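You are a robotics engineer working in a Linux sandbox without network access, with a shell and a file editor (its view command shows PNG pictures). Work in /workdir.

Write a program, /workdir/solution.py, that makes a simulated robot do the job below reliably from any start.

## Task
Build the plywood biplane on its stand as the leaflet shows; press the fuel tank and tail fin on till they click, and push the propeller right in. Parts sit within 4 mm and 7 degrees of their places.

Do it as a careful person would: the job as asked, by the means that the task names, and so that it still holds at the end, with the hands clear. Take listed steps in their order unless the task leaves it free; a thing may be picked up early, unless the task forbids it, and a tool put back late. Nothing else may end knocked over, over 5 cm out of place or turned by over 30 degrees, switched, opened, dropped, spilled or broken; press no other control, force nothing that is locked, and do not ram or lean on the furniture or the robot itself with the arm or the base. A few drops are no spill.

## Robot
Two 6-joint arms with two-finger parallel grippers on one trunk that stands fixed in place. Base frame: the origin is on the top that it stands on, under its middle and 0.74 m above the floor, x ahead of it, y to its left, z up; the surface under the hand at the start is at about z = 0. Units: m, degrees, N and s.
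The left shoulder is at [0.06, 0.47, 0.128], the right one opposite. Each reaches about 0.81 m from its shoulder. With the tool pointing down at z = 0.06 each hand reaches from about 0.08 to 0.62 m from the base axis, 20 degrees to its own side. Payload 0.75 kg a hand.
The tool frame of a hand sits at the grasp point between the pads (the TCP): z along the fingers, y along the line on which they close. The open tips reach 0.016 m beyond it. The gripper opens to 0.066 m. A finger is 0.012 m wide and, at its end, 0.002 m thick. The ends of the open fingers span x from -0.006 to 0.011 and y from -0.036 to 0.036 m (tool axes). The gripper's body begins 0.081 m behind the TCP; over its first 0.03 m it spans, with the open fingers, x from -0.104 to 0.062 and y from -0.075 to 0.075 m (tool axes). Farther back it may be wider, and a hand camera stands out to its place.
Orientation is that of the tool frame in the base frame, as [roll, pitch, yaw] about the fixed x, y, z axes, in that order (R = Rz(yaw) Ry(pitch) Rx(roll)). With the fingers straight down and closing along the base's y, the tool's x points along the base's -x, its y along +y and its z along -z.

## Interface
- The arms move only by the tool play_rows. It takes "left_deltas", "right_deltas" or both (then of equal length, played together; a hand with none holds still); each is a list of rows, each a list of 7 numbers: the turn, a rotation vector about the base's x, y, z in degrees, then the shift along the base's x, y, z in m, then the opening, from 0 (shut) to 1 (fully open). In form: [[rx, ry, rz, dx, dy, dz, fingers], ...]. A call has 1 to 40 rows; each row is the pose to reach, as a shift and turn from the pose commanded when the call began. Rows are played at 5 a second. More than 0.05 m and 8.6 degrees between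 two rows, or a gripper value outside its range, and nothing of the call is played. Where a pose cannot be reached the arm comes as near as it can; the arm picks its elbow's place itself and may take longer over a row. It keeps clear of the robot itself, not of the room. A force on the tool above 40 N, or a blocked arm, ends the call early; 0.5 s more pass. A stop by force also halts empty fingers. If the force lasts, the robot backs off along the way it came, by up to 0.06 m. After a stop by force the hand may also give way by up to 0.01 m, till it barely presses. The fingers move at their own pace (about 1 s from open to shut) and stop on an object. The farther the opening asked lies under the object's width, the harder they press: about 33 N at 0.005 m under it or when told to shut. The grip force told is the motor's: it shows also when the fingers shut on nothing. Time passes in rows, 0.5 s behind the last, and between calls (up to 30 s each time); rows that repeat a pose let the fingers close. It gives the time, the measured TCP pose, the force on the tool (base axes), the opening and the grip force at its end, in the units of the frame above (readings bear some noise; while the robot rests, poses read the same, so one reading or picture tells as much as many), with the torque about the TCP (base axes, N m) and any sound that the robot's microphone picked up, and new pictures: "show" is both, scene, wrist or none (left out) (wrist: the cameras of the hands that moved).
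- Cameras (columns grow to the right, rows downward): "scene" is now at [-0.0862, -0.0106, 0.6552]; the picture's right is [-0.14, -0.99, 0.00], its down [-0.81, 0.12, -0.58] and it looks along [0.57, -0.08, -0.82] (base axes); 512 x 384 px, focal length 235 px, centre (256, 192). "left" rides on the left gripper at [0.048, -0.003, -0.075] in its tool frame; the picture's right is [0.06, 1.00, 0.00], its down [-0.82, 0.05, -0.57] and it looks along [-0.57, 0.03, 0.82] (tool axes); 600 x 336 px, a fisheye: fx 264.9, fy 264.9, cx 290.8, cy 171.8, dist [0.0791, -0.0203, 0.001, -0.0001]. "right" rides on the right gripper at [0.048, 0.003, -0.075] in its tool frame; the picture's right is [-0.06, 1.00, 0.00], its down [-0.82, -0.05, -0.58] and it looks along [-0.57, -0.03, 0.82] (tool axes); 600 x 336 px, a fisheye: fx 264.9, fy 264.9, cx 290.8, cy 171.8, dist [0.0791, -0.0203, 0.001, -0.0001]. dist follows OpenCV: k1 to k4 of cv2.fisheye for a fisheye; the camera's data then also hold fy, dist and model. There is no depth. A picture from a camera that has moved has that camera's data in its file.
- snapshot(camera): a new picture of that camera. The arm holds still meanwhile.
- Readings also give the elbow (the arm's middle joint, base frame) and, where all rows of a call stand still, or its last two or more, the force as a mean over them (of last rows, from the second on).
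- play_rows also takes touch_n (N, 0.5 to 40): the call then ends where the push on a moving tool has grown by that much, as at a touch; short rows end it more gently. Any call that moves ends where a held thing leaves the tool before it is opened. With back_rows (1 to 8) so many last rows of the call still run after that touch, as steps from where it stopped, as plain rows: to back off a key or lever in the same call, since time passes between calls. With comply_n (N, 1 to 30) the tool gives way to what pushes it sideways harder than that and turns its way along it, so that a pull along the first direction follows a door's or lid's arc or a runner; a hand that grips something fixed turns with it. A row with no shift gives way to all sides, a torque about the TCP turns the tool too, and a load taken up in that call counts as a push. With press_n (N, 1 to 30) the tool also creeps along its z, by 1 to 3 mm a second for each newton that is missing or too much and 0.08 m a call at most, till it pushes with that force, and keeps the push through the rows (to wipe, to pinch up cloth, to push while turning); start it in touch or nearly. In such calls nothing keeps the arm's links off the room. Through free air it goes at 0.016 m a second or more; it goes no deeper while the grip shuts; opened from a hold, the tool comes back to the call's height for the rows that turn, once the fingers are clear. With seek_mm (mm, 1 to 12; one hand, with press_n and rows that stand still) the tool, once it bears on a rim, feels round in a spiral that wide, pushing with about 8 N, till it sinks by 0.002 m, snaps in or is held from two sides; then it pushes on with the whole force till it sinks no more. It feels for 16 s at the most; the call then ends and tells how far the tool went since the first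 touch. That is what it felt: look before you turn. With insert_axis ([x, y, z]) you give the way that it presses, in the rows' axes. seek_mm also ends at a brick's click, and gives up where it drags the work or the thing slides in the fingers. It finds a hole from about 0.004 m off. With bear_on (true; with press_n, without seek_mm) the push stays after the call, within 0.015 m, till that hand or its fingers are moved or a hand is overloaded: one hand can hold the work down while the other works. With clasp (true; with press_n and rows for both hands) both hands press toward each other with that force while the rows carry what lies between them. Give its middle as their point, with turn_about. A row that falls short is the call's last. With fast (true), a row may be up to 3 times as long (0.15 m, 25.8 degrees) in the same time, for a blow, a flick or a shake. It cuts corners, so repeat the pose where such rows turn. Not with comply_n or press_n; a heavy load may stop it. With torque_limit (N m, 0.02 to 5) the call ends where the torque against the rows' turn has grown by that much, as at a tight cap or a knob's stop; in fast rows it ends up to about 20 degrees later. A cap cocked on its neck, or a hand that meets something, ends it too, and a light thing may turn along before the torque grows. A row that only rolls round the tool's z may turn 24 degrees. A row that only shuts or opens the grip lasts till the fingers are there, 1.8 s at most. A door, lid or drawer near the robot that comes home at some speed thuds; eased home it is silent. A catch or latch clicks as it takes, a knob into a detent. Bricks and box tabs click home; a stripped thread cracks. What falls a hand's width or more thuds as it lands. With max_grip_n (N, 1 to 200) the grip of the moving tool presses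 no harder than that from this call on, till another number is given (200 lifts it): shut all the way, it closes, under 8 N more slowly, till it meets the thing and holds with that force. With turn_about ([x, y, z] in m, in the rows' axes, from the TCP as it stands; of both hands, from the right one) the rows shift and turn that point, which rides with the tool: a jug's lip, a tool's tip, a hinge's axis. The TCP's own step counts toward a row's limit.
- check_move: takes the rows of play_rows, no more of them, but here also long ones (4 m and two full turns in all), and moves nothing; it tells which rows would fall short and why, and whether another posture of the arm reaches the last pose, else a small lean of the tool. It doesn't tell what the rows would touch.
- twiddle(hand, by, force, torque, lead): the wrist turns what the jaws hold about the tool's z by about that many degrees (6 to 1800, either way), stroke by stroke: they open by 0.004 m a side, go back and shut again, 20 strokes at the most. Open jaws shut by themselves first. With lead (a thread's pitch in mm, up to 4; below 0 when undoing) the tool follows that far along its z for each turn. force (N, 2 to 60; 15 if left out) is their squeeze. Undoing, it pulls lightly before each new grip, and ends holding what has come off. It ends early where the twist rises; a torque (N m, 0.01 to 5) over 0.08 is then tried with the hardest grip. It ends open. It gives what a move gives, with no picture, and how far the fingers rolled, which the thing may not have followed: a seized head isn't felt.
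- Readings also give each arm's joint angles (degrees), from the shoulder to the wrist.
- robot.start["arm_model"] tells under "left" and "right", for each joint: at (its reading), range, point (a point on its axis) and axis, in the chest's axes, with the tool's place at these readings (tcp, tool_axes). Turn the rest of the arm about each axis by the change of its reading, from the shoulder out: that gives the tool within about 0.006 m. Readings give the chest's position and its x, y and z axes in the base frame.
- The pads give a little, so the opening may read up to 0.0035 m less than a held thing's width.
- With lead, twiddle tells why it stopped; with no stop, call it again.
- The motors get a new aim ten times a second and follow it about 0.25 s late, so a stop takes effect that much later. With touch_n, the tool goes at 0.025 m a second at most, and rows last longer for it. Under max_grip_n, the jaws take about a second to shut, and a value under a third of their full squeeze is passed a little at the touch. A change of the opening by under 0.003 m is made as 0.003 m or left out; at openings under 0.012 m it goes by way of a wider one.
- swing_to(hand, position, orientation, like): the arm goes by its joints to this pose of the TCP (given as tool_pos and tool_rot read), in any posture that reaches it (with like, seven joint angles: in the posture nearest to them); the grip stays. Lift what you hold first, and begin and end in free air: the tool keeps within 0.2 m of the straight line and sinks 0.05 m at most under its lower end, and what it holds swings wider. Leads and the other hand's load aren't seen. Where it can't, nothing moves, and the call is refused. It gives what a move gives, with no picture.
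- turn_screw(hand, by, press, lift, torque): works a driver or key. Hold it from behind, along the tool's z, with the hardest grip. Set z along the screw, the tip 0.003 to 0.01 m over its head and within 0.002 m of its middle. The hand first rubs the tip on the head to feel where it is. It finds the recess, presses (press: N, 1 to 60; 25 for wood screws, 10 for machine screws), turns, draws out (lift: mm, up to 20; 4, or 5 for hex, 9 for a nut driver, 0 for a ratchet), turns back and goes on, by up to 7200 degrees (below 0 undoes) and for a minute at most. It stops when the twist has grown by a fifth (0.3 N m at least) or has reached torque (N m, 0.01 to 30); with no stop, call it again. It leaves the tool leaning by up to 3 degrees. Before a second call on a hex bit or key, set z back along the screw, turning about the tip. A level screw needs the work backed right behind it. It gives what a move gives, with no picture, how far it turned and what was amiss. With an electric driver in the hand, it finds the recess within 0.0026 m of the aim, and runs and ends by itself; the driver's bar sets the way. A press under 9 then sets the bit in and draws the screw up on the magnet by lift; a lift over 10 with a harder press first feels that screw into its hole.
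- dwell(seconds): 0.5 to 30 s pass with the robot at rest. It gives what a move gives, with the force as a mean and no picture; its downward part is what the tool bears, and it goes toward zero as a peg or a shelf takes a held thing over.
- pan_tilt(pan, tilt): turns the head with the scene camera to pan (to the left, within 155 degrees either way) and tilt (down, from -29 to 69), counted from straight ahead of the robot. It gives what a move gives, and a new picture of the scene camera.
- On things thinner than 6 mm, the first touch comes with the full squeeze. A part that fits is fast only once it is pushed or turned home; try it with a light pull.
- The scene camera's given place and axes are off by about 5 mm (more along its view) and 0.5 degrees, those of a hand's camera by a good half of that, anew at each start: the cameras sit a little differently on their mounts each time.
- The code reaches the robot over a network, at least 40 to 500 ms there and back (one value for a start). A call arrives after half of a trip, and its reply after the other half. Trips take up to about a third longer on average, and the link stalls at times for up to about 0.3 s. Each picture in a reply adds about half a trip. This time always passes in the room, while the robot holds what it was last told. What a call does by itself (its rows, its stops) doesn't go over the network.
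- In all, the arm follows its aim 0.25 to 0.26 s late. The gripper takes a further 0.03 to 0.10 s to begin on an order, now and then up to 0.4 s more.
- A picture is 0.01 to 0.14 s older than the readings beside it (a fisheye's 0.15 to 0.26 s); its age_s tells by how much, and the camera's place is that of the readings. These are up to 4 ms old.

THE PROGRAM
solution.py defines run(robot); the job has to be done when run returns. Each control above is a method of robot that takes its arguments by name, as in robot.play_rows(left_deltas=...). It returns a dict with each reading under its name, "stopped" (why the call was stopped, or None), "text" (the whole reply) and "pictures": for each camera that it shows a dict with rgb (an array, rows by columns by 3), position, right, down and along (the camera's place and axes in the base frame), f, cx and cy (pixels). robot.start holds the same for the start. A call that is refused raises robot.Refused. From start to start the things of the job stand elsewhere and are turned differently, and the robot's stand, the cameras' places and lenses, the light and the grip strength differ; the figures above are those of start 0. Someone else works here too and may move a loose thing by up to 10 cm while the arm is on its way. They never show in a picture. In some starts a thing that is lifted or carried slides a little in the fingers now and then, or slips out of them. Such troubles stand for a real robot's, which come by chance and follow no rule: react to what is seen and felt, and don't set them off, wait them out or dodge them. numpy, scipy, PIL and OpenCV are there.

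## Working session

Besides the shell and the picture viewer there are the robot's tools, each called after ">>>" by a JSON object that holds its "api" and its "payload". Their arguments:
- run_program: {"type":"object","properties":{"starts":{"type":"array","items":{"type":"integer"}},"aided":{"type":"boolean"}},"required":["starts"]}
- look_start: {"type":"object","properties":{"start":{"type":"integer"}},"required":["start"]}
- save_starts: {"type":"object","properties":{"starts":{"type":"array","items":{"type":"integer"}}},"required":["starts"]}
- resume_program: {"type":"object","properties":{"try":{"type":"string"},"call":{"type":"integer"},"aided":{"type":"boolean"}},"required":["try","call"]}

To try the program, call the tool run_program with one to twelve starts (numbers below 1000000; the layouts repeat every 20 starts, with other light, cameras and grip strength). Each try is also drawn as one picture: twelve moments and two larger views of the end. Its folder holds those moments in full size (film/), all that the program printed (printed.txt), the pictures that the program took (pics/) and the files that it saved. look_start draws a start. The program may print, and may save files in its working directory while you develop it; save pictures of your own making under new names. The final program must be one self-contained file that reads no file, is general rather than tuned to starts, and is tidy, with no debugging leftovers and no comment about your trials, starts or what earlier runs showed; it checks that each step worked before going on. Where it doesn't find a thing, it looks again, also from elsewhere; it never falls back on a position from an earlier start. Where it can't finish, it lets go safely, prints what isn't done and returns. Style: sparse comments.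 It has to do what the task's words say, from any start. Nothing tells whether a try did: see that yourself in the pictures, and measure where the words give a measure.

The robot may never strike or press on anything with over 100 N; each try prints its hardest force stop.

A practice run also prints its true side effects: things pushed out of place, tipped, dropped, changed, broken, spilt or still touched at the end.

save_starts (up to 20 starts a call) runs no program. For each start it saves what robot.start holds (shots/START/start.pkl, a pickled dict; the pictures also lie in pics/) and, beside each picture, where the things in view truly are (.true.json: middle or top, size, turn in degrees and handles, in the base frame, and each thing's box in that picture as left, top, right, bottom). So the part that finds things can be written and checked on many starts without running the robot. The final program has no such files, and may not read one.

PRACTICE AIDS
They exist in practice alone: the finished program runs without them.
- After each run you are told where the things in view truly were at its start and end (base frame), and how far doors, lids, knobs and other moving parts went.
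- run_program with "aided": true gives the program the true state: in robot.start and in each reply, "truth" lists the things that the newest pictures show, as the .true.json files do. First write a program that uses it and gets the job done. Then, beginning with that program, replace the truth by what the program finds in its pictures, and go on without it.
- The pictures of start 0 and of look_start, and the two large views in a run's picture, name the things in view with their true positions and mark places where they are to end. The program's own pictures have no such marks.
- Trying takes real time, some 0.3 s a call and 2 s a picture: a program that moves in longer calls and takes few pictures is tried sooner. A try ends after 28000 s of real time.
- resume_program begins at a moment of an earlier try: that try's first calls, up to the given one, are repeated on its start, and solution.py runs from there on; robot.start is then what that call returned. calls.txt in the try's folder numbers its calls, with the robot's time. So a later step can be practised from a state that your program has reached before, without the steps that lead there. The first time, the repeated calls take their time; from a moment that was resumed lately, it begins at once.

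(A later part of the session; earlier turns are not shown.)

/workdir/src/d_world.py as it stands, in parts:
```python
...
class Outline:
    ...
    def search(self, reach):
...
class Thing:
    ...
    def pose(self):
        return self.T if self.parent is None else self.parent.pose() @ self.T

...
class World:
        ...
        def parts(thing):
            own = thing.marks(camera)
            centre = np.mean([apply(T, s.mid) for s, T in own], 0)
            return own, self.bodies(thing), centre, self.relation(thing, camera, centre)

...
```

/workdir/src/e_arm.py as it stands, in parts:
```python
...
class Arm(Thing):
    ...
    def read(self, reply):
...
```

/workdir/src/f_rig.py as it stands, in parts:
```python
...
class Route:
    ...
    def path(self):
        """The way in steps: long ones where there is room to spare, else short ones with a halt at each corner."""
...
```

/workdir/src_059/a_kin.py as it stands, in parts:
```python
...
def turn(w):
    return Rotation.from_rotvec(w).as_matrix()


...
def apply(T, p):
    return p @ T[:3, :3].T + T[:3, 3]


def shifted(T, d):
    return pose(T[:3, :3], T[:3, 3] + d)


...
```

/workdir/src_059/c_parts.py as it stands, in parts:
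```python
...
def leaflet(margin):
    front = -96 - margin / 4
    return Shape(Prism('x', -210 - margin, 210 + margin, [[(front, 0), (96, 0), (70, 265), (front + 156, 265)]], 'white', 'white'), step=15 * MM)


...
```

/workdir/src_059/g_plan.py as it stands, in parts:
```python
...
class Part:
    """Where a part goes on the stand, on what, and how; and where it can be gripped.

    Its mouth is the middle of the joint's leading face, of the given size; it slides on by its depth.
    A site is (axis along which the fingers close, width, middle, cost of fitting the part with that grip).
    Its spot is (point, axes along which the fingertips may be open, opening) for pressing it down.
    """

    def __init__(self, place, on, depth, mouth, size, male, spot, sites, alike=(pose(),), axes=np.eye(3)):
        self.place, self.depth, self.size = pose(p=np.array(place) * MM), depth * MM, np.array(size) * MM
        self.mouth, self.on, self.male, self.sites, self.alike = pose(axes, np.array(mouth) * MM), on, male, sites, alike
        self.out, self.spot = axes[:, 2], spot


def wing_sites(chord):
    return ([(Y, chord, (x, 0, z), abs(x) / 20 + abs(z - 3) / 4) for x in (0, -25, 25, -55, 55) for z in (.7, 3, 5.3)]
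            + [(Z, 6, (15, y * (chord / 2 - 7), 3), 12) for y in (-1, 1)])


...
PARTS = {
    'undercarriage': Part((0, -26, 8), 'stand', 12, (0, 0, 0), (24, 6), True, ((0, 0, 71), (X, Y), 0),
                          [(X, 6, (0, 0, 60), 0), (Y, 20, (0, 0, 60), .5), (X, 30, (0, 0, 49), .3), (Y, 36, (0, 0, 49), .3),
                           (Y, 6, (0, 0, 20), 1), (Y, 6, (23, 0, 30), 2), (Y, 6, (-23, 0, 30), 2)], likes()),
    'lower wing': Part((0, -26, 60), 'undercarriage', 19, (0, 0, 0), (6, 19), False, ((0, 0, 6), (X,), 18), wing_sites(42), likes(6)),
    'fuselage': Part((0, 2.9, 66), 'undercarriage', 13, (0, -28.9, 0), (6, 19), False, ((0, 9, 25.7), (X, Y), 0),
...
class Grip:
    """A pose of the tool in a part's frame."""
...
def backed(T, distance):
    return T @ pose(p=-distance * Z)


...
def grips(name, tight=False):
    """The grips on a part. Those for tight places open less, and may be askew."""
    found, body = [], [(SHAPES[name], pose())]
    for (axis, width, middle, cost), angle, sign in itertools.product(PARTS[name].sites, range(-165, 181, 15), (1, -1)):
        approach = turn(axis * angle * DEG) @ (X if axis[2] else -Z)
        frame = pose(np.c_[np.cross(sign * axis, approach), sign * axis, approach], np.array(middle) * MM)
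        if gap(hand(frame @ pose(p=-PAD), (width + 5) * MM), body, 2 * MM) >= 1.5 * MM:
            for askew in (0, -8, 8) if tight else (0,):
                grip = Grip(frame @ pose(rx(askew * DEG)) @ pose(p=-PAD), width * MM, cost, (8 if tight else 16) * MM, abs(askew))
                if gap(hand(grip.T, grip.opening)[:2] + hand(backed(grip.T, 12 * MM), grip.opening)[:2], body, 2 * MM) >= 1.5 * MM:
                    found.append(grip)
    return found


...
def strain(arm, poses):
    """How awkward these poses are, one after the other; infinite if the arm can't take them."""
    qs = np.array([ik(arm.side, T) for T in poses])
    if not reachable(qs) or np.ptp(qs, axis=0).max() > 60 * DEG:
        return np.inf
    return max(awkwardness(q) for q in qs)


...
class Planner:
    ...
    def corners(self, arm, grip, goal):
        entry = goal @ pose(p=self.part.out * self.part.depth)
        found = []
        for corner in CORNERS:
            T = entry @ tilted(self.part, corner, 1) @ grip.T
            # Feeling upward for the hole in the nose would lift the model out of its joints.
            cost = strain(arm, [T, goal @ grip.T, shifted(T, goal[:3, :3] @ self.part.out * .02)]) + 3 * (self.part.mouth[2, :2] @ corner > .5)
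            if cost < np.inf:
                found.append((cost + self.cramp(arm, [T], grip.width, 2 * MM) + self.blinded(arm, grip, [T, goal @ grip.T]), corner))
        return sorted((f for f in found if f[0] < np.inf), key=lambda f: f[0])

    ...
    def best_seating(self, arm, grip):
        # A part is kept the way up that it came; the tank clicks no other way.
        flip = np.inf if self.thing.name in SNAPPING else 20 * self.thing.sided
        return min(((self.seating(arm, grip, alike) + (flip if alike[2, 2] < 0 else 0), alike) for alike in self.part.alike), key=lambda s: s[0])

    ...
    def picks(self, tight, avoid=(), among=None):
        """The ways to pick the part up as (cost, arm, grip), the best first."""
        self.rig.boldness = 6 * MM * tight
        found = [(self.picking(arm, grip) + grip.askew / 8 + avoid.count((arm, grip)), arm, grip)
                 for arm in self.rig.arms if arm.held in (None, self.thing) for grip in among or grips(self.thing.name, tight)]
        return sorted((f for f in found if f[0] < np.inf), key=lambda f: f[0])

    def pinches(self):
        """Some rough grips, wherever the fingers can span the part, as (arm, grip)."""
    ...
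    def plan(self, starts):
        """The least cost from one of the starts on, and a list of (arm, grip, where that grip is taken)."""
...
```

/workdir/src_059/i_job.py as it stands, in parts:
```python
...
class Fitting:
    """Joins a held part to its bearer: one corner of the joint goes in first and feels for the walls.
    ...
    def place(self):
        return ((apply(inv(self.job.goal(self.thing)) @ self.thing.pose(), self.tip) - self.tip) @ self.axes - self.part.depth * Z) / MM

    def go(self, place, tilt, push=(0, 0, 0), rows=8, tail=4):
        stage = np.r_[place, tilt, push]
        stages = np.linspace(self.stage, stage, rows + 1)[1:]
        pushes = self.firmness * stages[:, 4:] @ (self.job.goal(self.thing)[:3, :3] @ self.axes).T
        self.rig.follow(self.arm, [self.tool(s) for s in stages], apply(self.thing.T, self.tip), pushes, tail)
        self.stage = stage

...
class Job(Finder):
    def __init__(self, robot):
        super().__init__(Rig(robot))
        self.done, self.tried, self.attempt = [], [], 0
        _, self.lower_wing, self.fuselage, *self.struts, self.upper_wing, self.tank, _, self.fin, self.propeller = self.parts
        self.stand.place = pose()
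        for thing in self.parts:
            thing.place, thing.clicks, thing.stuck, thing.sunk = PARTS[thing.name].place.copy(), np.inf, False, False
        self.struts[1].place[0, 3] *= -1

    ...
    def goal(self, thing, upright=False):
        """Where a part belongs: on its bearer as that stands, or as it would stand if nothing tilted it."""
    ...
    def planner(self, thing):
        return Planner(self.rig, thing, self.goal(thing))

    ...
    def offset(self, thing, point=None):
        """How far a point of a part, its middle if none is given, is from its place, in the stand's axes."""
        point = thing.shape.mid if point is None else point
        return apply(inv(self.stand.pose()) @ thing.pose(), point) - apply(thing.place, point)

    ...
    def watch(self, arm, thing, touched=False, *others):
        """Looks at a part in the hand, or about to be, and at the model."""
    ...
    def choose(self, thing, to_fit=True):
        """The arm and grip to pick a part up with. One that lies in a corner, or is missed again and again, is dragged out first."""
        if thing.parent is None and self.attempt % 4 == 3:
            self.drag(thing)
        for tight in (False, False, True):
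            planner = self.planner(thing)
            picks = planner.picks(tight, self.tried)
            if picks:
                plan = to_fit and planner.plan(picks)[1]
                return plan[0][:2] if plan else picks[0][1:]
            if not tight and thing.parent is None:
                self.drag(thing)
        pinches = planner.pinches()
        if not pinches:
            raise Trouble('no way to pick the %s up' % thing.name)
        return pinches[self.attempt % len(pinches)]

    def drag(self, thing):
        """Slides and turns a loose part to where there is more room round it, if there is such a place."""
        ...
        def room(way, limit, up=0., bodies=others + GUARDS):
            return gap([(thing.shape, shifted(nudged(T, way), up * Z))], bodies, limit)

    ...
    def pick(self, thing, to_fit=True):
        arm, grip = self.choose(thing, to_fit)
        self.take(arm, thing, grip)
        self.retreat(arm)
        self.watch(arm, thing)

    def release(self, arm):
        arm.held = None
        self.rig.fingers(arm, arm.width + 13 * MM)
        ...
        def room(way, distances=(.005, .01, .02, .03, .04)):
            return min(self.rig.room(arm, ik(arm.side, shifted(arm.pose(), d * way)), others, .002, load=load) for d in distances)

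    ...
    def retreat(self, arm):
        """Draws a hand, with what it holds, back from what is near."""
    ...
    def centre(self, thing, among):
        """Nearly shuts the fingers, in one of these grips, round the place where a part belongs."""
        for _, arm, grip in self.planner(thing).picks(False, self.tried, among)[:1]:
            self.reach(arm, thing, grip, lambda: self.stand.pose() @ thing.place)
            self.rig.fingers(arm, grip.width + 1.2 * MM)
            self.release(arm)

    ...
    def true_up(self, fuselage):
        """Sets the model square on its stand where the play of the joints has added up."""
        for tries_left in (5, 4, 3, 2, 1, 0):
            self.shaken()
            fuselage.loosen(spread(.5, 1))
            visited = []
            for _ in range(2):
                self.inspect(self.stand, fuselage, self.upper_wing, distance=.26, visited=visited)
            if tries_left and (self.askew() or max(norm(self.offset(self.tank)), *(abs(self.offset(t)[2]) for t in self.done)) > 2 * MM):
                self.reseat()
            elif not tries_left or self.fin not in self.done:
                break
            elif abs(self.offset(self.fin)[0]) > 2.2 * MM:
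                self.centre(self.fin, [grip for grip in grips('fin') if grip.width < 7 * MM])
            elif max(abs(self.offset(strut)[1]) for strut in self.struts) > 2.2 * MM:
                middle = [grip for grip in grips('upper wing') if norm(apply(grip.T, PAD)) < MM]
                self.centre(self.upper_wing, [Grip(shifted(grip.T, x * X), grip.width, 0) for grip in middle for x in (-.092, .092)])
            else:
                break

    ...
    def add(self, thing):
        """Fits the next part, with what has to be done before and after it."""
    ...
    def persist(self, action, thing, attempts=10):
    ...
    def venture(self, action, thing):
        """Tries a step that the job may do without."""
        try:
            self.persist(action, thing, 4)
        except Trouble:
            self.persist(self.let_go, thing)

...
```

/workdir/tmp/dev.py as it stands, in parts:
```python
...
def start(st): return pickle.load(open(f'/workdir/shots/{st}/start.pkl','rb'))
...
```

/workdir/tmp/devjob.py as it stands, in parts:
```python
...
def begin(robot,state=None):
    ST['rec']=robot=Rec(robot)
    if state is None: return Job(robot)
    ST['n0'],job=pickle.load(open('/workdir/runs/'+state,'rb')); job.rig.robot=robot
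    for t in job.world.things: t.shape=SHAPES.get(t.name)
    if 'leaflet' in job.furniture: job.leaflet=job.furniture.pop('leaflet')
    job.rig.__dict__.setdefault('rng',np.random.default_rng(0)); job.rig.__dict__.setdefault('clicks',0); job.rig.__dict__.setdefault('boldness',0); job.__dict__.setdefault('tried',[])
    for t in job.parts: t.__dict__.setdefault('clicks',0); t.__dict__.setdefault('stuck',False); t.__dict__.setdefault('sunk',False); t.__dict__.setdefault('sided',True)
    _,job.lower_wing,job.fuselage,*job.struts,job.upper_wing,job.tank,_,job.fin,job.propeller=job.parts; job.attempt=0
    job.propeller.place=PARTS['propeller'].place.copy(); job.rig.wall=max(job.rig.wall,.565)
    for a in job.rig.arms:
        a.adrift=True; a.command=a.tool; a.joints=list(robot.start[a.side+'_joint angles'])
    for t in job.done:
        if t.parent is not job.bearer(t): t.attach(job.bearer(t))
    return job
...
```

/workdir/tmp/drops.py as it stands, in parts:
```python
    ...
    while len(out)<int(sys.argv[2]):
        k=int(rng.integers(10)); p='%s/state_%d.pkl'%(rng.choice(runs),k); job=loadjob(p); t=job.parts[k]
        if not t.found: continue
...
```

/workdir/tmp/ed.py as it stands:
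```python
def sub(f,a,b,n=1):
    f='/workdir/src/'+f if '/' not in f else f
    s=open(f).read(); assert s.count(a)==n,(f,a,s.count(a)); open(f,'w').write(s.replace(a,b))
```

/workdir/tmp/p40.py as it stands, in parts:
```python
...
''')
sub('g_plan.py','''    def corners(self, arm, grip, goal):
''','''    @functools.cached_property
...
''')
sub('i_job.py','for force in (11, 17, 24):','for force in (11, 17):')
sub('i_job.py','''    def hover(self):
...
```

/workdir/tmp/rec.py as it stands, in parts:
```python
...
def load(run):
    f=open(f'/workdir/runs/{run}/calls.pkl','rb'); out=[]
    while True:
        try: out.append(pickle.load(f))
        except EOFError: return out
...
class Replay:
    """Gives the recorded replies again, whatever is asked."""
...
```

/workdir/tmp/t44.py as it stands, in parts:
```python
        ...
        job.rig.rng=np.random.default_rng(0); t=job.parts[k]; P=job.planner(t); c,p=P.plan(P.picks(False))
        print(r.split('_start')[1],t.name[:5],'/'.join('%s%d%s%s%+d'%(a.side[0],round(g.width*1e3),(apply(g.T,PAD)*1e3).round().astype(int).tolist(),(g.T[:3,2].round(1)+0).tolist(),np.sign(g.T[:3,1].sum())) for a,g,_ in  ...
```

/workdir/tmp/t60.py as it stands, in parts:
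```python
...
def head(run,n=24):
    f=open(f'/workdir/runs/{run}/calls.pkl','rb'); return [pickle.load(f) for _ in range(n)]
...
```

```bash
cd /workdir && cat > tmp/t72.py <<'E'
import glob,re,collections,numpy as np
S=collections.defaultdict(list)
for r in sorted(glob.glob('/workdir/runs/05[0-9]_*')+glob.glob('/workdir/runs/06*_*')):
    try: L=open(r+'/log.txt').read().split('\n')
    except: continue
    part=None; cur=None
    def close(res):
        global cur
        if cur and cur['n']: S[(cur['part'],cur['dir'])].append((cur['n'],res,cur['lag'],r[-12:]))
        cur=None
    for l in L:
        m=re.search(r' plan ([a-z ]+?) (\d|inf|-)',l)
        if m: part=m[1]
        m=re.search(r'stage \[(.*?)\].*seen \[(.*?)\]',l)
        if m:
            st,se=np.array(m[1].split(),float),np.array(m[2].split(),float)
            if st[2]==4 and st[3]==1 and st[6]==0:
                if cur and cur['n']: close('?')
                cur=dict(part=part,dir=tuple(-np.sign(st[:2]).astype(int).tolist()[k] for k in range(2)) if 0 else tuple((-np.sign(st[:2])).astype(int).tolist()),n=0,lag=0)
            elif cur and st[3]==1 and st[6]<0: cur['n']+=1
        if 'withdraw' in l: close('W')
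        elif 'TROUBLE' in l: close('T')
        elif 'DONE' in l: close('ok')
for k in sorted(S):
    v=S[k]; n=np.array([x[0] for x in v]); print('%-14s'%k[0],k[1],'n=%3d'%len(v),'ok %.2f'%np.mean([x[1]=='ok' for x in v]),'W %.2f'%np.mean([x[1]=='W' for x in v]),'T %.2f'%np.mean([x[1]=='T' for x in v]),'feels',np.bincount(n,minlength=5)[1:5])
E
python3 tmp/t72.py
```

```text
fin            (-1, -1) n= 23 ok 0.91 W 0.09 T 0.00 feels [11  6  1  5]
fin            (-1, 1) n= 12 ok 1.00 W 0.00 T 0.00 feels [7 4 1 0]
fin            (1, -1) n= 13 ok 0.85 W 0.08 T 0.08 feels [3 4 3 3]
fin            (1, 1) n= 40 ok 0.93 W 0.07 T 0.00 feels [ 8 13  8 11]
fuselage       (-1, -1) n= 40 ok 0.97 W 0.03 T 0.00 feels [10 24  5  1]
fuselage       (-1, 1) n= 11 ok 1.00 W 0.00 T 0.00 feels [3 7 1 0]
fuselage       (1, -1) n=  5 ok 1.00 W 0.00 T 0.00 feels [1 4 0 0]
fuselage       (1, 1) n= 32 ok 1.00 W 0.00 T 0.00 feels [ 6 25  1  0]
lower wing     (-1, -1) n= 42 ok 0.79 W 0.21 T 0.00 feels [13 21  7  1]
lower wing     (-1, 1) n= 18 ok 0.89 W 0.11 T 0.00 feels [5 9 4 0]
lower wing     (1, -1) n= 19 ok 0.68 W 0.32 T 0.00 feels [ 1 14  2  2]
lower wing     (1, 1) n= 30 ok 0.77 W 0.23 T 0.00 feels [11 12  3  4]
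propeller      (-1, -1) n= 42 ok 0.83 W 0.17 T 0.00 feels [33  7  2  0]
propeller      (-1, 1) n=  9 ok 0.56 W 0.22 T 0.22 feels [2 3 3 1]
propeller      (1, -1) n= 43 ok 0.86 W 0.14 T 0.00 feels [33  5  2  3]
propeller      (1, 1) n=  5 ok 0.60 W 0.40 T 0.00 feels [0 2 1 2]
strut          (-1, -1) n= 48 ok 0.73 W 0.23 T 0.04 feels [35  1  1 11]
strut          (-1, 1) n= 22 ok 0.59 W 0.36 T 0.05 feels [13  0  2  7]
strut          (1, -1) n= 58 ok 0.84 W 0.00 T 0.16 feels [57  0  0  1]
strut          (1, 1) n= 80 ok 0.88 W 0.11 T 0.01 feels [69  4  4  3]
tailplane      (-1, -1) n= 22 ok 1.00 W 0.00 T 0.00 feels [11  7  4  0]
tailplane      (-1, 1) n= 11 ok 1.00 W 0.00 T 0.00 feels [4 6 0 1]
tailplane      (1, -1) n=  5 ok 1.00 W 0.00 T 0.00 feels [3 1 1 0]
tailplane      (1, 1) n= 44 ok 0.98 W 0.02 T 0.00 feels [15 23  5  1]
tank           (-1, -1) n= 23 ok 0.91 W 0.00 T 0.09 feels [ 4  3 13  3]
tank           (-1, 1) n= 26 ok 0.85 W 0.15 T 0.00 feels [ 6 10  5  5]
tank           (1, -1) n= 21 ok 0.81 W 0.10 T 0.10 feels [4 9 2 6]
tank           (1, 1) n= 19 ok 0.95 W 0.05 T 0.00 feels [2 9 5 3]
undercarriage  (-1, -1) n= 16 ok 1.00 W 0.00 T 0.00 feels [15  1  0  0]
undercarriage  (-1, 1) n= 24 ok 1.00 W 0.00 T 0.00 feels [23  0  1  0]
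undercarriage  (1, -1) n= 12 ok 1.00 W 0.00 T 0.00 feels [12  0  0  0]
undercarriage  (1, 1) n= 33 ok 1.00 W 0.00 T 0.00 feels [29  4  0  0]
upper wing     (-1, -1) n= 46 ok 0.80 W 0.07 T 0.13 feels [15 15 12  4]
upper wing     (-1, 1) n= 13 ok 0.77 W 0.08 T 0.15 feels [5 6 2 0]
upper wing     (1, -1) n= 18 ok 0.78 W 0.06 T 0.17 feels [4 8 5 1]
upper wing     (1, 1) n= 27 ok 0.81 W 0.00 T 0.19 feels [ 9 14  4  0]
```

```bash
cd /workdir && cat > tmp/t73.py <<'E'
import sys,os,glob; sys.path[:0]=['/workdir/src','/workdir/tmp']
from i_job import *
import i_job
from rec import *
np.set_printoptions(precision=1,suppress=True,linewidth=200)
i_job.print=lambda *a:None
L=Fitting.look
def look(s,touched=True):
    r=L(s,touched); j=s.job
    if touched and s.stage[3]==1: s.__dict__.setdefault('log',[]).append(j.offset(j.fuselage,np.array([0,-29,70])*MM)[:2]*1e3)
    return r
Fitting.look=look
E=Fitting.enter
def enter(s):
    try: r=E(s); return r
    finally: print(run[-3:],s.thing.name,s.inward,locals().get('r'),*s.__dict__.get('log',[]),flush=True)
Fitting.enter=enter
for run in sys.argv[1:]:
    run=run.split('/')[-1]; R=Replay(run); f='/workdir/runs/%s/state_5.pkl'%run
    if not os.path.exists(f): continue
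    R.n,job=pickle.load(open(f,'rb')); job.rig.robot=R
    for t in job.world.things: t.shape=SHAPES.get(t.name,t.shape)
    job.rig.head.proven=True
    for a in job.rig.arms: a.camera.proven=True
    try:
        job.venture(job.level,job.fuselage)
        for s in job.struts: job.persist(job.audit,s)
        for p in job.parts[5:9]: job.add(p)
    except (End,Trouble) as e: print(run,'END',R.n,e,flush=True)
E
export OMP_NUM_THREADS=1; (timeout 570 python3 tmp/t73.py runs/062_* > tmp/a.txt 2>&1 &  timeout 570 python3 tmp/t73.py runs/063_* > tmp/b.txt 2>&1; wait); cat tmp/a.txt tmp/b.txt | sed -E 's/ +/ /g; s/\[ /[/g; s/ \]/]/g; s/upper wing/upper/' | sort -k2,2 -k4,4 -k3,3 | grep -v END
```

```text
389 fin [-1 -1] True [0.3 -0.4]
390 fin [-1 -1] True [0.3 -0.4]
393 fin [-1 -1] True [0.1 -0.7] [-0.7 -0.8]
400 fin [-1 -1] True [0.2 0.2] [0.4 -0.9]
401 fin [-1 -1] True [-1. 0.4] [-4.8 0.7] [-6.6 0.2] [-6.9 0.2]
408 fin [-1 -1] False [1.3 -1.6] [0.2 -0.7]
409 fin [-1 -1] True [0.2 -0.4] [-0.5 -1.7]
392 fin [1 -1] True [-0. -1.7] [1.4 -2.2]
407 fin [1 -1] True [0.1 -0.9] [-0.4 -1.6]
410 fin [1 -1] True [-0.2 -0.3] [-0.2 -0.7]
398 fin [-1 1] True [-0.3 0.9] [-0.6 1.6]
399 fin [-1 1] True [0.1 -0.3]
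404 fin [-1 1] True [-0.6 1.4]
408 fin [-1 1] True [-0.2 0.]
391 fin [1 1] True [0.2 2.] [0.7 2.6] [2.9 3.7] [8. 4.4]
395 fin [1 1] True [2.3 2.4] [1.3 2.8] [3.7 4.1]
396 fin [1 1] True [-0.4 -0.]
397 fin [1 1] True [4.8 1.3] [6.2 3.9]
402 fin [1 1] True [0.2 1.2] [-1.7 2.2] [-1. 2.4]
405 fin [1 1] True [0.9 0.1] [4.4 0.3] [9.2 3.3] [12.1 6.5]
406 fin [1 1] True [-0.2 0.8]
412 fin [1 1] True [0.1 0.7] [2.1 2.3] [2.1 3.5] [4. 4.5]
391 tailplane [-1 -1] True [-2.6 -1.5] [-1.9 -3.2]
392 tailplane [-1 -1] True [-0.4 -0.6] [-0.6 -1.1] [-2.5 -1.9]
393 tailplane [-1 -1] True [-1.9 0.1] [-1.7 -1.2]
397 tailplane [-1 -1] True [1.1 -0.1]
399 tailplane [-1 -1] True [0.2 -1.1]
412 tailplane [-1 -1] True [0.2 -0.5]
407 tailplane [1 -1] True [0.2 -0.4]
402 tailplane [-1 1] True [-1.4 1.5] [-2.8 2.7]
405 tailplane [-1 1] None
410 tailplane [-1 1] True [0.2 0.3] [0.5 1.1]
389 tailplane [1 1] True [0.7 0.9] [1.4 1.7]
390 tailplane [1 1] True [2.8 0.8] [5.1 2.]
395 tailplane [1 1] True [-0.4 -0.2]
396 tailplane [1 1] True [0. 0.2]
398 tailplane [1 1] True [6.8 1.9] [5.7 2.6]
400 tailplane [1 1] True [3.3 0.4] [1.5 0.7] [3.2 1.8]
401 tailplane [1 1] True [0.2 -0.2]
404 tailplane [1 1] True [0.9 0.7] [5.5 2.5] [6. 3.9]
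405 tailplane [1 1] True [0.5 1.2] [-0.8 2.5]
406 tailplane [1 1] True [-0.3 0.2]
408 tailplane [1 1] True [5.2 0.6] [4. 2.3]
409 tailplane [1 1] True [1.6 1.1] [1.4 5.]
392 tank [-1 -1] True [-1.2 -4.5] [-1.3 -5.5]
398 tank [-1 -1] True [-4.3 -4.2] [-8.2 -7.4] [-9.8 -11.]
400 tank [-1 -1] True [-4.1 -1.9] [-8.9 -5.8] [-11.3 -6.7]
391 tank [1 -1] True [2.6 -1.8] [4.5 -5.4] [7.2 -11.4] [8.7 -15.5]
399 tank [1 -1] True [1.8 -3.7] [2.9 -7.] [5.7 -10.1]
407 tank [1 -1] True [0.7 -0.1] [2.5 -3.1]
412 tank [1 -1] True [2.3 -3.6] [6.9 -8.5] [8.4 -12.1]
389 tank [-1 1] True [-0.3 0.1]
393 tank [-1 1] True [-3.7 0.4] [-7.5 1.3] [-11.7 2.4] [-15.7 3.9]
396 tank [-1 1] True [-0.2 -0.2] [-0.6 2.6]
401 tank [-1 1] True [-1.2 0.2]
402 tank [-1 1] True [-0.6 -0.] [-3.1 0.4] [-3.9 0.8]
405 tank [-1 1] True [-4.4 -0.] [-5.9 0.5]
408 tank [-1 1] True [-3.8 0.3] [-10. 1.3] [-12.1 3.2]
409 tank [-1 1] True [-4.2 0.9] [-6. 1.7]
390 tank [1 1] True [3.7 0.2] [4. 0.4]
395 tank [1 1] True [2.8 0.2] [3.5 1.]
397 tank [1 1] True [3.4 0.5] [6. 1.] [7.7 1.9]
404 tank [1 1] True [0.1 0.1]
406 tank [1 1] True [0.2 0.5]
410 tank [1 1] True [0.8 0.2] [0.5 0.3]
389 upper [-1 -1] True [0.3 -0.7]
391 upper [-1 -1] True [-2.5 -1.8] [0.8 -3.1]
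393 upper [-1 -1] True [0.7 -0.7]
395 upper [-1 -1] True [-2.2 -2.4] [-7.9 -7.1] [-12. -14.2]
396 upper [-1 -1] True [-4. -5.7] [-6.1 -8.1]
398 upper [-1 -1] True [-1.8 -0.3]
398 upper [-1 -1] True [-2.5 -3.5] [-5.8 -9.6] [-9.3 -15.2]
399 upper [-1 -1] True [1.6 -0.3]
401 upper [-1 -1] True [-0.8 -0.5] [-0.9 -1.3]
403 upper [-1 -1] None
406 upper [-1 -1] True [-0.2 -0.5] [-0.5 -4.6]
409 upper [-1 -1] True [0.6 -0.3]
411 upper [-1 -1] False [-1.6 -2.6] [-5.7 -10.8] [-8.3 -12.7]
411 upper [-1 -1] True [-1.9 -3.1] [-5.2 -6.5] [-7.9 -8.9] [-11.7 -13.5]
412 upper [-1 -1] True [0.7 -1.5]
392 upper [1 -1] True [1.3 -0.2]
402 upper [1 -1] None
402 upper [1 -1] True [2.1 -3.8] [6.8 -8.9] [10. -14.4]
405 upper [1 -1] True [1.8 -5.1] [3.4 -9.8] [6.6 -16.3] [9.1 -22.1]
407 upper [1 -1] True [2.8 -3.9] [4.2 -6.1]
412 upper [1 -1] False [1.9 -3.7] [0.5 -1.6]
395 upper [-1 1] True [-1. -0.1]
400 upper [-1 1] True [-0.6 0.6]
390 upper [1 1] True [0.2 -0.2] [1. 0.6]
395 upper [1 1] None
397 upper [1 1] True [1.1 0.2] [1.1 3.3]
402 upper [1 1] True [0.8 0.7] [3.1 1.8]
403 upper [1 1] None
404 upper [1 1] True [1.6 -0.] [0.1 0.5]
405 upper [1 1] None
408 upper [1 1] True [-1.3 -0.4]
408 upper [1 1] True [0.5 0.6] [1. 1.1] [3.8 1.9]
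410 upper [1 1] True [-1.7 -0.5]
```

```bash
cd /workdir && cp -r src src_063 && cat > tmp/t74.py <<'E'
import sys,os,glob; sys.path[:0]=['/workdir/src_063','/workdir/tmp']
from i_job import *
import i_job
from rec import *
np.set_printoptions(precision=1,suppress=True,linewidth=200)
i_job.print=lambda *a:None
run,k,stop=sys.argv[1],sys.argv[2],int(sys.argv[3])
R=Replay(run); R.n,job=pickle.load(open('/workdir/runs/%s/state_%s.pkl'%(run,k),'rb')); job.rig.robot=R
for t in job.world.things: t.shape=SHAPES.get(t.name,t.shape)
C=Job.choose
def choose(s,t,*a):
    if R.n>=stop: raise End
    return C(s,t,*a)
Job.choose=choose
try:
    job.venture(job.level,job.fuselage)
    for s in job.struts: job.persist(job.audit,s)
    job.add(job.upper_wing)
except End as e: print(R.n,e)
job.rig.robot=None; pickle.dump((R.n,job),open('/workdir/tmp/st_%s_%d.pkl'%(run[-3:],stop),'wb'))
E
export OMP_NUM_THREADS=1; python3 tmp/t74.py 063_start403 5 300 & python3 tmp/t74.py 063_start403 5 283; wait; cat > tmp/t75.py <<'E'
import sys,os,glob; sys.path[:0]=['/workdir/src','/workdir/tmp']
from i_job import *
import pickle
np.set_printoptions(precision=1,suppress=True,linewidth=200)
n,job=pickle.load(open(sys.argv[1],'rb'))
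for t in job.world.things: t.shape=SHAPES.get(t.name,t.shape)
w=job.upper_wing; P=job.planner(w); print(w.centre()*1e3,w.pose()[:3,:3].round(2),P.start[:3,3]*1e3,job.leaflet.T[:3,3]*1e3, job.stand.centre()*1e3)
for tight in (0,1): print(len(P.picks(tight)))
print(len(P.pinches()))
rig=job.rig
for x in (-110,-96,-80,80,96,110):
  for lean in (-60,-40,-20,0,20,40,60):
    for sign in (1,-1):
      for arm in rig.arms:
        ap=turn(Y*lean*DEG)@-Z; G=pose(np.c_[np.cross(sign*Y,ap),sign*Y,ap],np.array([x,0,5.3])*MM)@pose(p=-PAD); T=P.start@G
        s=strain(arm,[T,backed(T,.05)])
        if s<np.inf:
            q=ik(arm.side,T); r=[(rig.room(arm,q,[b],.02,.057)*1e3) for b in P.obstacles]; k=int(np.argmin(r))
            if r[k]>-12: print(x,lean,sign,arm.side,'%.1f'%s,'%.1f'%r[k],[n for n,sh in SHAPES.items() if sh is P.obstacles[k][0]],P.obstacles[k][1][:3,3]*1e3)
E
python3 tmp/t75.py tmp/st_403_300.pkl
```

```text
287 
310 
[428.3  45.2   9.2] [[ 0.1 -1.   0. ]
 [ 1.   0.1  0.1]
 [-0.1  0.   1. ]] [428.2  45.1   6.2] [546.4  74.6  -0. ] [307.8  39.8  41.9]
0
0
0
-110 -40 1 right 0.2 -7.2 ['leaflet'] [546.4  74.6  -0. ]
-110 -40 -1 right 0.3 -5.8 ['leaflet'] [546.4  74.6  -0. ]
-110 -20 1 right 0.0 -2.6 ['leaflet'] [546.4  74.6  -0. ]
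-110 -20 -1 right 0.4 -2.6 ['leaflet'] [546.4  74.6  -0. ]
-110 0 1 right 0.1 -5.4 ['strut'] [335.4 -37.9  60.2]
-110 0 -1 right 0.7 -5.4 ['strut'] [335.4 -37.9  60.2]
-110 20 1 left 0.8 -5.0 ['strut'] [335.4 -37.9  60.2]
-110 20 -1 left 0.6 -5.4 ['strut'] [335.4 -37.9  60.2]
-96 -40 1 right 0.2 -7.9 ['leaflet'] [546.4  74.6  -0. ]
-96 -40 -1 right 0.3 -10.2 ['leaflet'] [546.4  74.6  -0. ]
-96 -20 1 right 0.0 -3.3 ['leaflet'] [546.4  74.6  -0. ]
-96 -20 -1 right 0.5 -3.3 ['leaflet'] [546.4  74.6  -0. ]
-96 0 1 right 0.5 -5.4 ['strut'] [335.4 -37.9  60.2]
-96 0 -1 right 0.9 -5.4 ['strut'] [335.4 -37.9  60.2]
-96 20 1 left 0.6 -5.0 ['leaflet'] [546.4  74.6  -0. ]
-96 20 -1 left 0.2 -3.6 ['leaflet'] [546.4  74.6  -0. ]
-80 -40 1 right 0.2 -8.7 ['leaflet'] [546.4  74.6  -0. ]
-80 -40 -1 right 0.3 -11.0 ['leaflet'] [546.4  74.6  -0. ]
-80 -20 1 right 0.0 -5.4 ['strut'] [335.4 -37.9  60.2]
-80 -20 -1 right 0.5 -4.1 ['leaflet'] [546.4  74.6  -0. ]
-80 0 1 right 1.5 -5.3 ['strut'] [335.4 -37.9  60.2]
-80 0 -1 right 1.5 -5.4 ['strut'] [335.4 -37.9  60.2]
-80 20 1 left 0.4 -5.8 ['leaflet'] [546.4  74.6  -0. ]
-80 20 -1 left 0.1 -4.5 ['leaflet'] [546.4  74.6  -0. ]
80 -20 1 left 0.6 -10.3 ['leaflet'] [546.4  74.6  -0. ]
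80 -20 -1 left 0.2 -10.6 ['leaflet'] [546.4  74.6  -0. ]
80 0 1 left 0.4 -10.5 ['leaflet'] [546.4  74.6  -0. ]
80 0 -1 left 0.0 -10.3 ['leaflet'] [546.4  74.6  -0. ]
96 -20 1 left 0.5 -11.1 ['leaflet'] [546.4  74.6  -0. ]
96 -20 -1 left 0.0 -11.4 ['leaflet'] [546.4  74.6  -0. ]
96 0 1 left 0.4 -10.7 ['leaflet'] [546.4  74.6  -0. ]
96 0 -1 left 0.0 -11.1 ['leaflet'] [546.4  74.6  -0. ]
110 -20 1 left 0.5 -11.8 ['leaflet'] [546.4  74.6  -0. ]
110 -20 -1 left 0.0 -11.6 ['leaflet'] [546.4  74.6  -0. ]
110 0 1 left 0.4 -11.4 ['leaflet'] [546.4  74.6  -0. ]
110 0 -1 left 0.0 -11.1 ['leaflet'] [546.4  74.6  -0. ]
```

```bash
cd /workdir/tmp && cat ed.py && python3 - <<'E'
from ed import sub
sub('g_plan.py','''    A site is (axis along which the fingers close, width, middle, cost of fitting the part with that grip).
''','''    A site is (axis along which the fingers close, width, middle, cost of fitting the part with that grip),
    and may add how far beyond the middle the pads go.
''')
sub('g_plan.py','''    return ([(Y, chord, (x, 0, z), abs(x) / 20 + abs(z - 3) / 4) for x in (0, -25, 25, -55, 55) for z in (.7, 3, 5.3)]
''','''    """A wing is held well up between the pads where there is room for that."""
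    return ([(Y, chord, (x, 0, 3), abs(x) / 20 + (4.5 - beyond) / 2, beyond) for x in (0, -25, 25, -55, 55) for beyond in (4.5, 2.3, 0, -2.3)]
''')
sub('g_plan.py','for (axis, width, middle, cost), angle, sign in','for (axis, width, middle, cost, *beyond), angle, sign in')
sub('g_plan.py','sign * axis, approach], np.array(middle) * MM)','sign * axis, approach], (middle + sum(beyond) * approach) * MM)')
sub('g_plan.py','''            # Feeling upward for the hole in the nose would lift the model out of its joints.
            cost = strain(arm, [T, goal @ grip.T, shifted(T, goal[:3, :3] @ self.part.out * .02)]) + 3 * (self.part.mouth[2, :2] @ corner > .5)
''','''            # Feeling forward on the top tab, or upward on the nose, would lever the model out of its joints.
            risky = corner[1] > 0 and self.thing.name in ('upper wing', 'tank', 'propeller')
            cost = strain(arm, [T, goal @ grip.T, shifted(T, goal[:3, :3] @ self.part.out * .02)]) + 4 * risky
''')
sub('i_job.py','if norm(apply(grip.T, PAD)) < MM]','if norm(apply(grip.T, PAD)) < 2.5 * MM]')
sub('i_job.py','''        if thing.parent is None and self.attempt % 4 == 3:
            self.drag(thing)
''','''        loose = thing.parent is None and apply(thing.pose(), thing.shape.corners)[:, 2].min() < .035
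        thing.misses += 1
        if loose and thing.misses % 4 == 0:
            self.drag(thing)
''')
sub('i_job.py','''            if not tight and thing.parent is None:
''','''            if loose and not tight:
''')
sub('i_job.py','''        self.retreat(arm)
        self.watch(arm, thing)

''','''        self.retreat(arm)
        self.watch(arm, thing)
        thing.misses = 0

''')
sub('i_job.py','''            thing.place, thing.clicks, thing.stuck, thing.sunk = PARTS[thing.name].place.copy(), np.inf, False, False
''','''            thing.place, thing.clicks, thing.misses = PARTS[thing.name].place.copy(), np.inf, 0
            thing.stuck = thing.sunk = False
''')
E
sed -i "s/t.__dict__.setdefault('sided',True)/t.__dict__.setdefault('sided',True); t.__dict__.setdefault('misses',0)/" devjob.py; cd ..; diff -r src_063 src -x __pycache__ | head -70; cat src/h_find.py | sed -n 1,380p | grep -n -A32 'def locate'
```

```text
def sub(f,a,b,n=1):
    f='/workdir/src/'+f if '/' not in f else f
    s=open(f).read(); assert s.count(a)==n,(f,a,s.count(a)); open(f,'w').write(s.replace(a,b))
diff -r -x __pycache__ src_063/g_plan.py src/g_plan.py
8c8,9
<     A site is (axis along which the fingers close, width, middle, cost of fitting the part with that grip).
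---
>     A site is (axis along which the fingers close, width, middle, cost of fitting the part with that grip),
>     and may add how far beyond the middle the pads go.
19c20,21
<     return ([(Y, chord, (x, 0, z), abs(x) / 20 + abs(z - 3) / 4) for x in (0, -25, 25, -55, 55) for z in (.7, 3, 5.3)]
---
>     """A wing is held well up between the pads where there is room for that."""
>     return ([(Y, chord, (x, 0, 3), abs(x) / 20 + (4.5 - beyond) / 2, beyond) for x in (0, -25, 25, -55, 55) for beyond in (4.5, 2.3, 0, -2.3)]
76c78
<     for (axis, width, middle, cost), angle, sign in itertools.product(PARTS[name].sites, range(-165, 181, 15), (1, -1)):
---
>     for (axis, width, middle, cost, *beyond), angle, sign in itertools.product(PARTS[name].sites, range(-165, 181, 15), (1, -1)):
78c80
<         frame = pose(np.c_[np.cross(sign * axis, approach), sign * axis, approach], np.array(middle) * MM)
---
>         frame = pose(np.c_[np.cross(sign * axis, approach), sign * axis, approach], (middle + sum(beyond) * approach) * MM)
167,168c169,171
<             # Feeling upward for the hole in the nose would lift the model out of its joints.
<             cost = strain(arm, [T, goal @ grip.T, shifted(T, goal[:3, :3] @ self.part.out * .02)]) + 3 * (self.part.mouth[2, :2] @ corner > .5)
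---
>             # Feeling forward on the top tab, or upward on the nose, would lever the model out of its joints.
>             risky = corner[1] > 0 and self.thing.name in ('upper wing', 'tank', 'propeller')
>             cost = strain(arm, [T, goal @ grip.T, shifted(T, goal[:3, :3] @ self.part.out * .02)]) + 4 * risky
diff -r -x __pycache__ src_063/i_job.py src/i_job.py
145c145,146
<             thing.place, thing.clicks, thing.stuck, thing.sunk = PARTS[thing.name].place.copy(), np.inf, False, False
---
>             thing.place, thing.clicks, thing.misses = PARTS[thing.name].place.copy(), np.inf, 0
>             thing.stuck = thing.sunk = False
252c253,255
<         if thing.parent is None and self.attempt % 4 == 3:
---
>         loose = thing.parent is None and apply(thing.pose(), thing.shape.corners)[:, 2].min() < .035
>         thing.misses += 1
>         if loose and thing.misses % 4 == 0:
260c263
<             if not tight and thing.parent is None:
---
>             if loose and not tight:
323a327
>         thing.misses = 0
616c620
<                 middle = [grip for grip in grips('upper wing') if norm(apply(grip.T, PAD)) < MM]
---
>                 middle = [grip for grip in grips('upper wing') if norm(apply(grip.T, PAD)) < 2.5 * MM]
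348:    def locate(self, thing):
349-        """Looks for a part where it was, then there again if what it lay on has been moved, then all over."""
350-        for _ in range(thing.found * (1 + (thing.parent is not None))):
351-            self.inspect(thing)
352-            if thing.seen:
353-                return
354-            if thing.parent is not None:
355-                self.look_over()
356-        self.search(thing)
357-
358-    def search(self, thing):
359-        """Finds a part: where the head sees something of its colour, or else by going over the table."""
360-        last, visited = thing.centre() if thing.T[:3, 3].any() else self.furniture['wing board'].centre(), []
361-        thing.found = False
362-        for pan, tilt in HEAD_POSES[:2]:
363-            self.clear_view()
364-            picture = self.rig.look_round(pan, tilt)
365-            self.find_furniture(picture)
366-            for point, _ in Search(picture, self.world).blobs(thing.shape)[:3]:
367-                if self.search_at(thing, point, visited):
368-                    return
369-        for point in sorted(np.array(list(itertools.product((.12, .27, .42), np.arange(-.52, .5, .165), [0]))), key=lambda p: norm(p - last)):
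370-            if self.search_at(thing, point, visited):
371-                return
372-        raise Trouble('the %s is not to be found' % thing.name)
373-
374-    def search_at(self, thing, point, visited):
375-        try:
376-            arm = self.go_and_see(np.array([point + .01 * Z]), .21, visited)
377-            return self.recognise(thing, self.rig.look(arm), visited)
378-        except Trouble:
379-            thing.found = False
380-            return False
```

```bash
cd /workdir && cat > tmp/t76.py <<'E'
import sys,os,glob,time; sys.path[:0]=['/workdir/'+sys.argv[1],'/workdir/tmp']
from i_job import *
import pickle
np.set_printoptions(precision=1,suppress=True,linewidth=200)
for run in sys.argv[2:]:
    out=run[-3:]
    for k in (1,5,6):
        f=run+'/state_%d.pkl'%k
        if not os.path.exists(f): continue
        n,job=pickle.load(open(f,'rb'))
        for t in job.world.things: t.shape=SHAPES.get(t.name,t.shape)
        w=job.parts[k]; P=job.planner(w); c,plan=P.plan(P.picks(False))
        out+=' | %s %.1f'%(w.name[:3],c)
        if plan:
            for a,g,_ in plan: out+=' %s%d%s%s'%(a.side[0],g.width*1e3+.5,(apply(g.T,PAD)*1e3).round().astype(int),g.T[:3,2].round(1))
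            a,g,_=plan[-1]; al=P.best_seating(a,g)[1]; out+=' '+''.join('%s%.1f '%('AF'[int(c[1]>0)],k) for k,c in P.corners(a,Grip(al@g.T,g.width,0),P.goal))
    print(re.sub(' +',' ',out).replace('[ ','[') if (re:=__import__('re')) else 0,flush=True)
E
export OMP_NUM_THREADS=1; R="$(ls -d runs/062_start39[3-9] runs/062_start400 runs/063_*)"; (timeout 570 python3 tmp/t76.py src $R > tmp/a.txt 2>&1 &  timeout 570 python3 tmp/t76.py src_063 $R > tmp/b.txt 2>&1; wait); cat tmp/a.txt; echo; cut -c1-200 tmp/b.txt | sed -E 's/ [AF][0-9.]+//g'
```

```text
393 | low 1.6 l42[0 0 -1][0. 0. -1.] F0.5 F1.3 A1.8 | upp 2.2 l48[-2 0 -1][-0.5 0. -0.9] A0.3 A0.8 F4.2 F4.3 | tan 2.1 l20[0 0 8][0. -0.3 -1. ] A0.3 F4.1 F4.3 
394 | low 1.7 l42[0 0 1][0. 0. -1.] F0.1 A0.1 F0.1 A0.1 
395 | low 1.1 l42[0 0 -1][0. 0. -1.] A0.0 F0.0 A0.6 | upp 1.3 l48[0 0 -1][0. 0. -1.] A0.1 F4.1 | tan 2.9 l20[0 0 8][0. 0.5 -0.9] A0.3 A0.4 F4.3 F4.6 
396 | low 1.0 l42[0 0 -1][0. 0. -1.] F0.0 A0.0 A0.0 F0.0 | upp 0.8 l48[0 0 -1][0. 0. -1.] A0.0 A0.0 F4.0 F4.0 | tan 0.9 l20[0 0 8][0. 0. -1.] A0.1 A0.1 F4.1 F4.1 
397 | low 0.9 l42[0 0 -1][0. 0. -1.] A0.0 F0.0 F0.0 A0.0 | upp 0.8 l48[0 0 -1][0. 0. -1.] A0.0 A0.0 F4.0 F4.0 | tan inf
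398 | low 1.0 l42[0 0 -1][0. 0. -1.] F0.0 A0.0 A0.0 F0.0 | upp 0.8 l48[0 0 -1][0. 0. -1.] A0.0 A0.0 F4.0 F4.0 | tan 2.2 l20[0 0 8][0. -0.3 -1. ] A0.1 A0.1 F4.1 F4.1 
399 | low 2.2 l42[-1 0 -1][-0.3 0. -1. ] F0.7 A0.7 F0.9 A1.4 | upp 2.0 l48[1 0 -1][0.3 0. -1. ] A0.3 F4.3 | tan 2.3 r36[0 0 8][0. 0. -1.] A0.0 A0.0 F4.0 F4.0 
400 | low 0.9 l42[0 0 -1][0. 0. -1.] A0.0 F0.0 A0.3 F0.4 | upp 0.7 l48[0 0 -1][0. 0. -1.] A0.0 A1.1 F4.0 F5.3 | tan 1.3 l20[0 0 8][0. 0. -1.] A0.2 F4.2 
401 | low 1.0 l42[0 0 -1][0. 0. -1.] F0.0 A0.0 A0.0 F0.0 | upp 0.8 l48[0 0 -1][0. 0. -1.] A0.0 A0.0 F4.0 F4.0 | tan 0.9 l20[0 0 8][0. 0. -1.] A0.1 A0.1 F4.1 F4.1 
402 | low 0.9 l42[0 0 -1][0. 0. -1.] F0.0 A0.0 A0.0 F0.0 | upp 3.6 l48[0 0 3][0. 0. -1.] A0.0 A0.0 F4.0 F4.0 | tan 1.8 l20[0 0 8][0. 0.5 -0.9] A0.3 A0.3 F4.3 F4.4 
403 | low 0.9 l42[0 0 -1][0. 0. -1.] F0.0 F0.0 A0.0 A0.2 | upp 0.8 l48[0 0 -1][0. 0. -1.] A0.0 A0.8 F4.0 F4.2 
404 | low 1.3 l42[0 0 -1][0. 0. -1.] A0.0 F0.0 | upp 1.3 l48[1 0 -1][0.3 0. -1. ] A0.0 A0.1 F4.0 F4.2 | tan 2.4 l36[0 0 8][0.3 0. -1. ] A0.0 A0.3 F4.0 F5.0 
405 | low 1.2 l42[0 0 -1][0. 0. -1.] A0.0 F0.0 A0.5 | upp 2.6 l48[0 0 1][0. 0. -1.] A0.2 A1.8 F4.3 | tan 1.4 l20[0 0 8][0. 0. -1.] A0.2 F4.2 
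406 | low 1.0 l42[0 0 -1][0. 0. -1.] F0.0 A0.0 A0.0 F0.0 | upp 0.8 l48[0 0 -1][0. 0. -1.] A0.0 A0.0 F4.0 F4.0 | tan 2.6 l36[0 0 9][0.3 0. -1. ] A0.1 F4.1 
407 | low 0.9 l42[0 0 -1][0. 0. -1.] F0.0 A0.0 F0.1 A1.0 | upp 1.0 l48[0 0 -1][0. 0. -1.] A0.0 F4.0 F4.4 | tan 1.2 l20[0 0 8][0. 0. -1.] A0.1 F4.1 F5.1 
408 | low 1.1 l42[0 0 -1][0. 0. -1.] A0.0 F0.0 A1.4 | upp 1.4 l48[1 0 -1][0.3 0. -1. ] A0.0 A0.0 F4.0 F4.2 | tan 5.8 l36[0 0 8][1. 0. 0.3] r20[0 0 8][0. 0. -1.] A0.1 A0.9 F4.1 
409 | low 2.7 l42[-1 0 -1][-0.3 0. -1. ] A0.8 A0.8 | upp 5.3 l48[57 0 5][-0.7 0. -0.7] r48[1 0 -1][0.3 0. -1. ] A0.0 A0.2 F4.0 F4.0 | tan 2.3 l20[0 0 8][0. -0.3 -1. ] A0.1 A0.2 F5.9 
410 | low 1.7 l42[1 0 -1][0.3 0. -1. ] A0.1 F0.1 A0.2 | upp 1.8 l48[1 0 -1][0.3 0. -1. ] A0.2 A1.1 F4.7 | tan 3.1 l36[0 0 9][0.3 0. -1. ] A0.6 A1.6 F4.9 
411 | low 1.9 l42[-1 0 -1][-0.3 0. -1. ] F0.4 F0.5 A1.5 | upp 3.2 l48[-2 0 -1][-0.5 0. -0.9] A1.1 F4.4 F4.6 | tan 3.5 l20[0 0 8][0. 0.5 -0.9] A0.9 A1.0 F4.8 F4.8 
412 | low 1.1 l42[0 0 -1][0. 0. -1.] F0.1 F0.1 A0.1 A0.3 | upp 1.4 l48[0 0 -1][0. 0. -1.] A0.4 A1.0 F4.1 F4.1 | tan 2.7 l36[0 0 9][0.3 0. -1. ] A0.5 A1.4 F4.2 F4.2 

393 | low 0.7 l42[0 0 3][0.3 0. -1. ] | upp 0.8 l48[0 0 3][0.3 0. -1. ] | tan 1.9 l20[0 0 8][0. -0.3 -1. ] 
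394 | low 0.7 l42[0 0 3][0. 0. -1.] 
395 | low 0.4 l42[0 0 3][0. 0. -1.] | upp 0.3 l48[0 0 3][0.3 0. -1. ] | tan 2.9 l20[0 0 8][0. 0.5 -0.9] 
396 | low 0.2 l42[0 0 3][0. 0. -1.] | upp 0.0 l48[0 0 3][0. 0. -1.] | tan 0.9 l20[0 0 8][0. 0. -1.] 
397 | low 0.2 l42[0 0 3][0. 0. -1.] | upp 0.1 l48[0 0 3][0. 0. -1.] | tan inf
398 | low 0.2 l42[0 0 3][0. 0. -1.] | upp 0.0 l48[0 0 3][0. 0. -1.] | tan 2.2 l20[0 0 8][0. -0.3 -1. ] 
399 | low 1.2 l42[0 0 3][-0.3 0. -1. ] | upp 1.0 l48[0 0 3][0.3 0. -1. ] | tan 2.3 r36[0 0 8][0. 0. -1.] 
400 | low 0.3 l42[0 0 3][0. 0. -1.] | upp 0.0 l48[0 0 3][0. 0. -1.] | tan 1.3 l20[0 0 8][0. 0. -1.] 
401 | low 0.2 l42[0 0 3][0. 0. -1.] | upp 0.0 l48[0 0 3][0. 0. -1.] | tan 0.9 l20[0 0 8][0. 0. -1.] 
402 | low 0.3 l42[0 0 3][0. 0. -1.] | upp 1.2 l48[0 0 5][0. 0. -1.] | tan 1.8 l20[0 0 8][0. 0.5 -0.9] 
403 | low 0.3 l42[0 0 3][0. 0. -1.] | upp 0.0 l48[0 0 3][0. 0. -1.] 
404 | low 0.5 l42[0 0 3][0.3 0. -1. ] | upp 0.3 l48[0 0 3][0.3 0. -1. ] | tan 2.4 l36[0 0 8][0.3 0. -1. ] 
405 | low 0.5 l42[0 0 3][0. 0. -1.] | upp 1.3 l48[0 0 3][-0.3 0. -1. ] | tan 1.4 l20[0 0 8][0. 0. -1.] 
406 | low 0.3 l42[0 0 3][0. 0. -1.] | upp 0.0 l48[0 0 3][0. 0. -1.] | tan 2.6 l36[0 0 9][0.3 0. -1. ] 
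407 | low 0.2 l42[0 0 3][0. 0. -1.] | upp 0.2 l48[0 0 3][0. 0. -1.] | tan 1.2 l20[0 0 8][0. 0. -1.] 
408 | low 0.5 l42[0 0 3][0. 0. -1.] | upp 0.3 l48[0 0 3][0.3 0. -1. ] | tan 5.8 l36[0 0 8][1. 0. 0.3] r20[0 0 8][0. 0. -1.] 
409 | low 2.0 l42[0 0 3][-0.5 0. -0.9] | upp 5.2 l48[55 0 5][-0.7 0. -0.7] r48[0 0 3][0.3 0. -1. ] | tan 2.3 l20[0 0 8][0. -0.3 -1. ] 
410 | low 0.7 l42[0 0 3][0.3 0. -1. ] | upp 0.8 l48[0 0 3][0.3 0. -1. ] | tan 3.1 l36[0 0 9][0.3 0. -1. ] 
411 | low 1.0 l42[0 0 3][-0.3 0. -1. ] | upp 1.4 l48[0 0 3][-0.5 0. -0.9] | tan 3.4 l20[0 0 8][0. 0.5 -0.9] 
412 | low 0.4 l42[0 0 3][0. 0. -1.] | upp 0.1 l48[0 0 3][0. 0. -1.] | tan 2.4 l36[0 0 9][0.3 0. -1. ] 
```

```bash
cd /workdir && export OMP_NUM_THREADS=1 && python3 tmp/fake.py 7 2>&1 | tail -3; rm -f runs/062_*/state_*.pkl
```

```text
done 10
```

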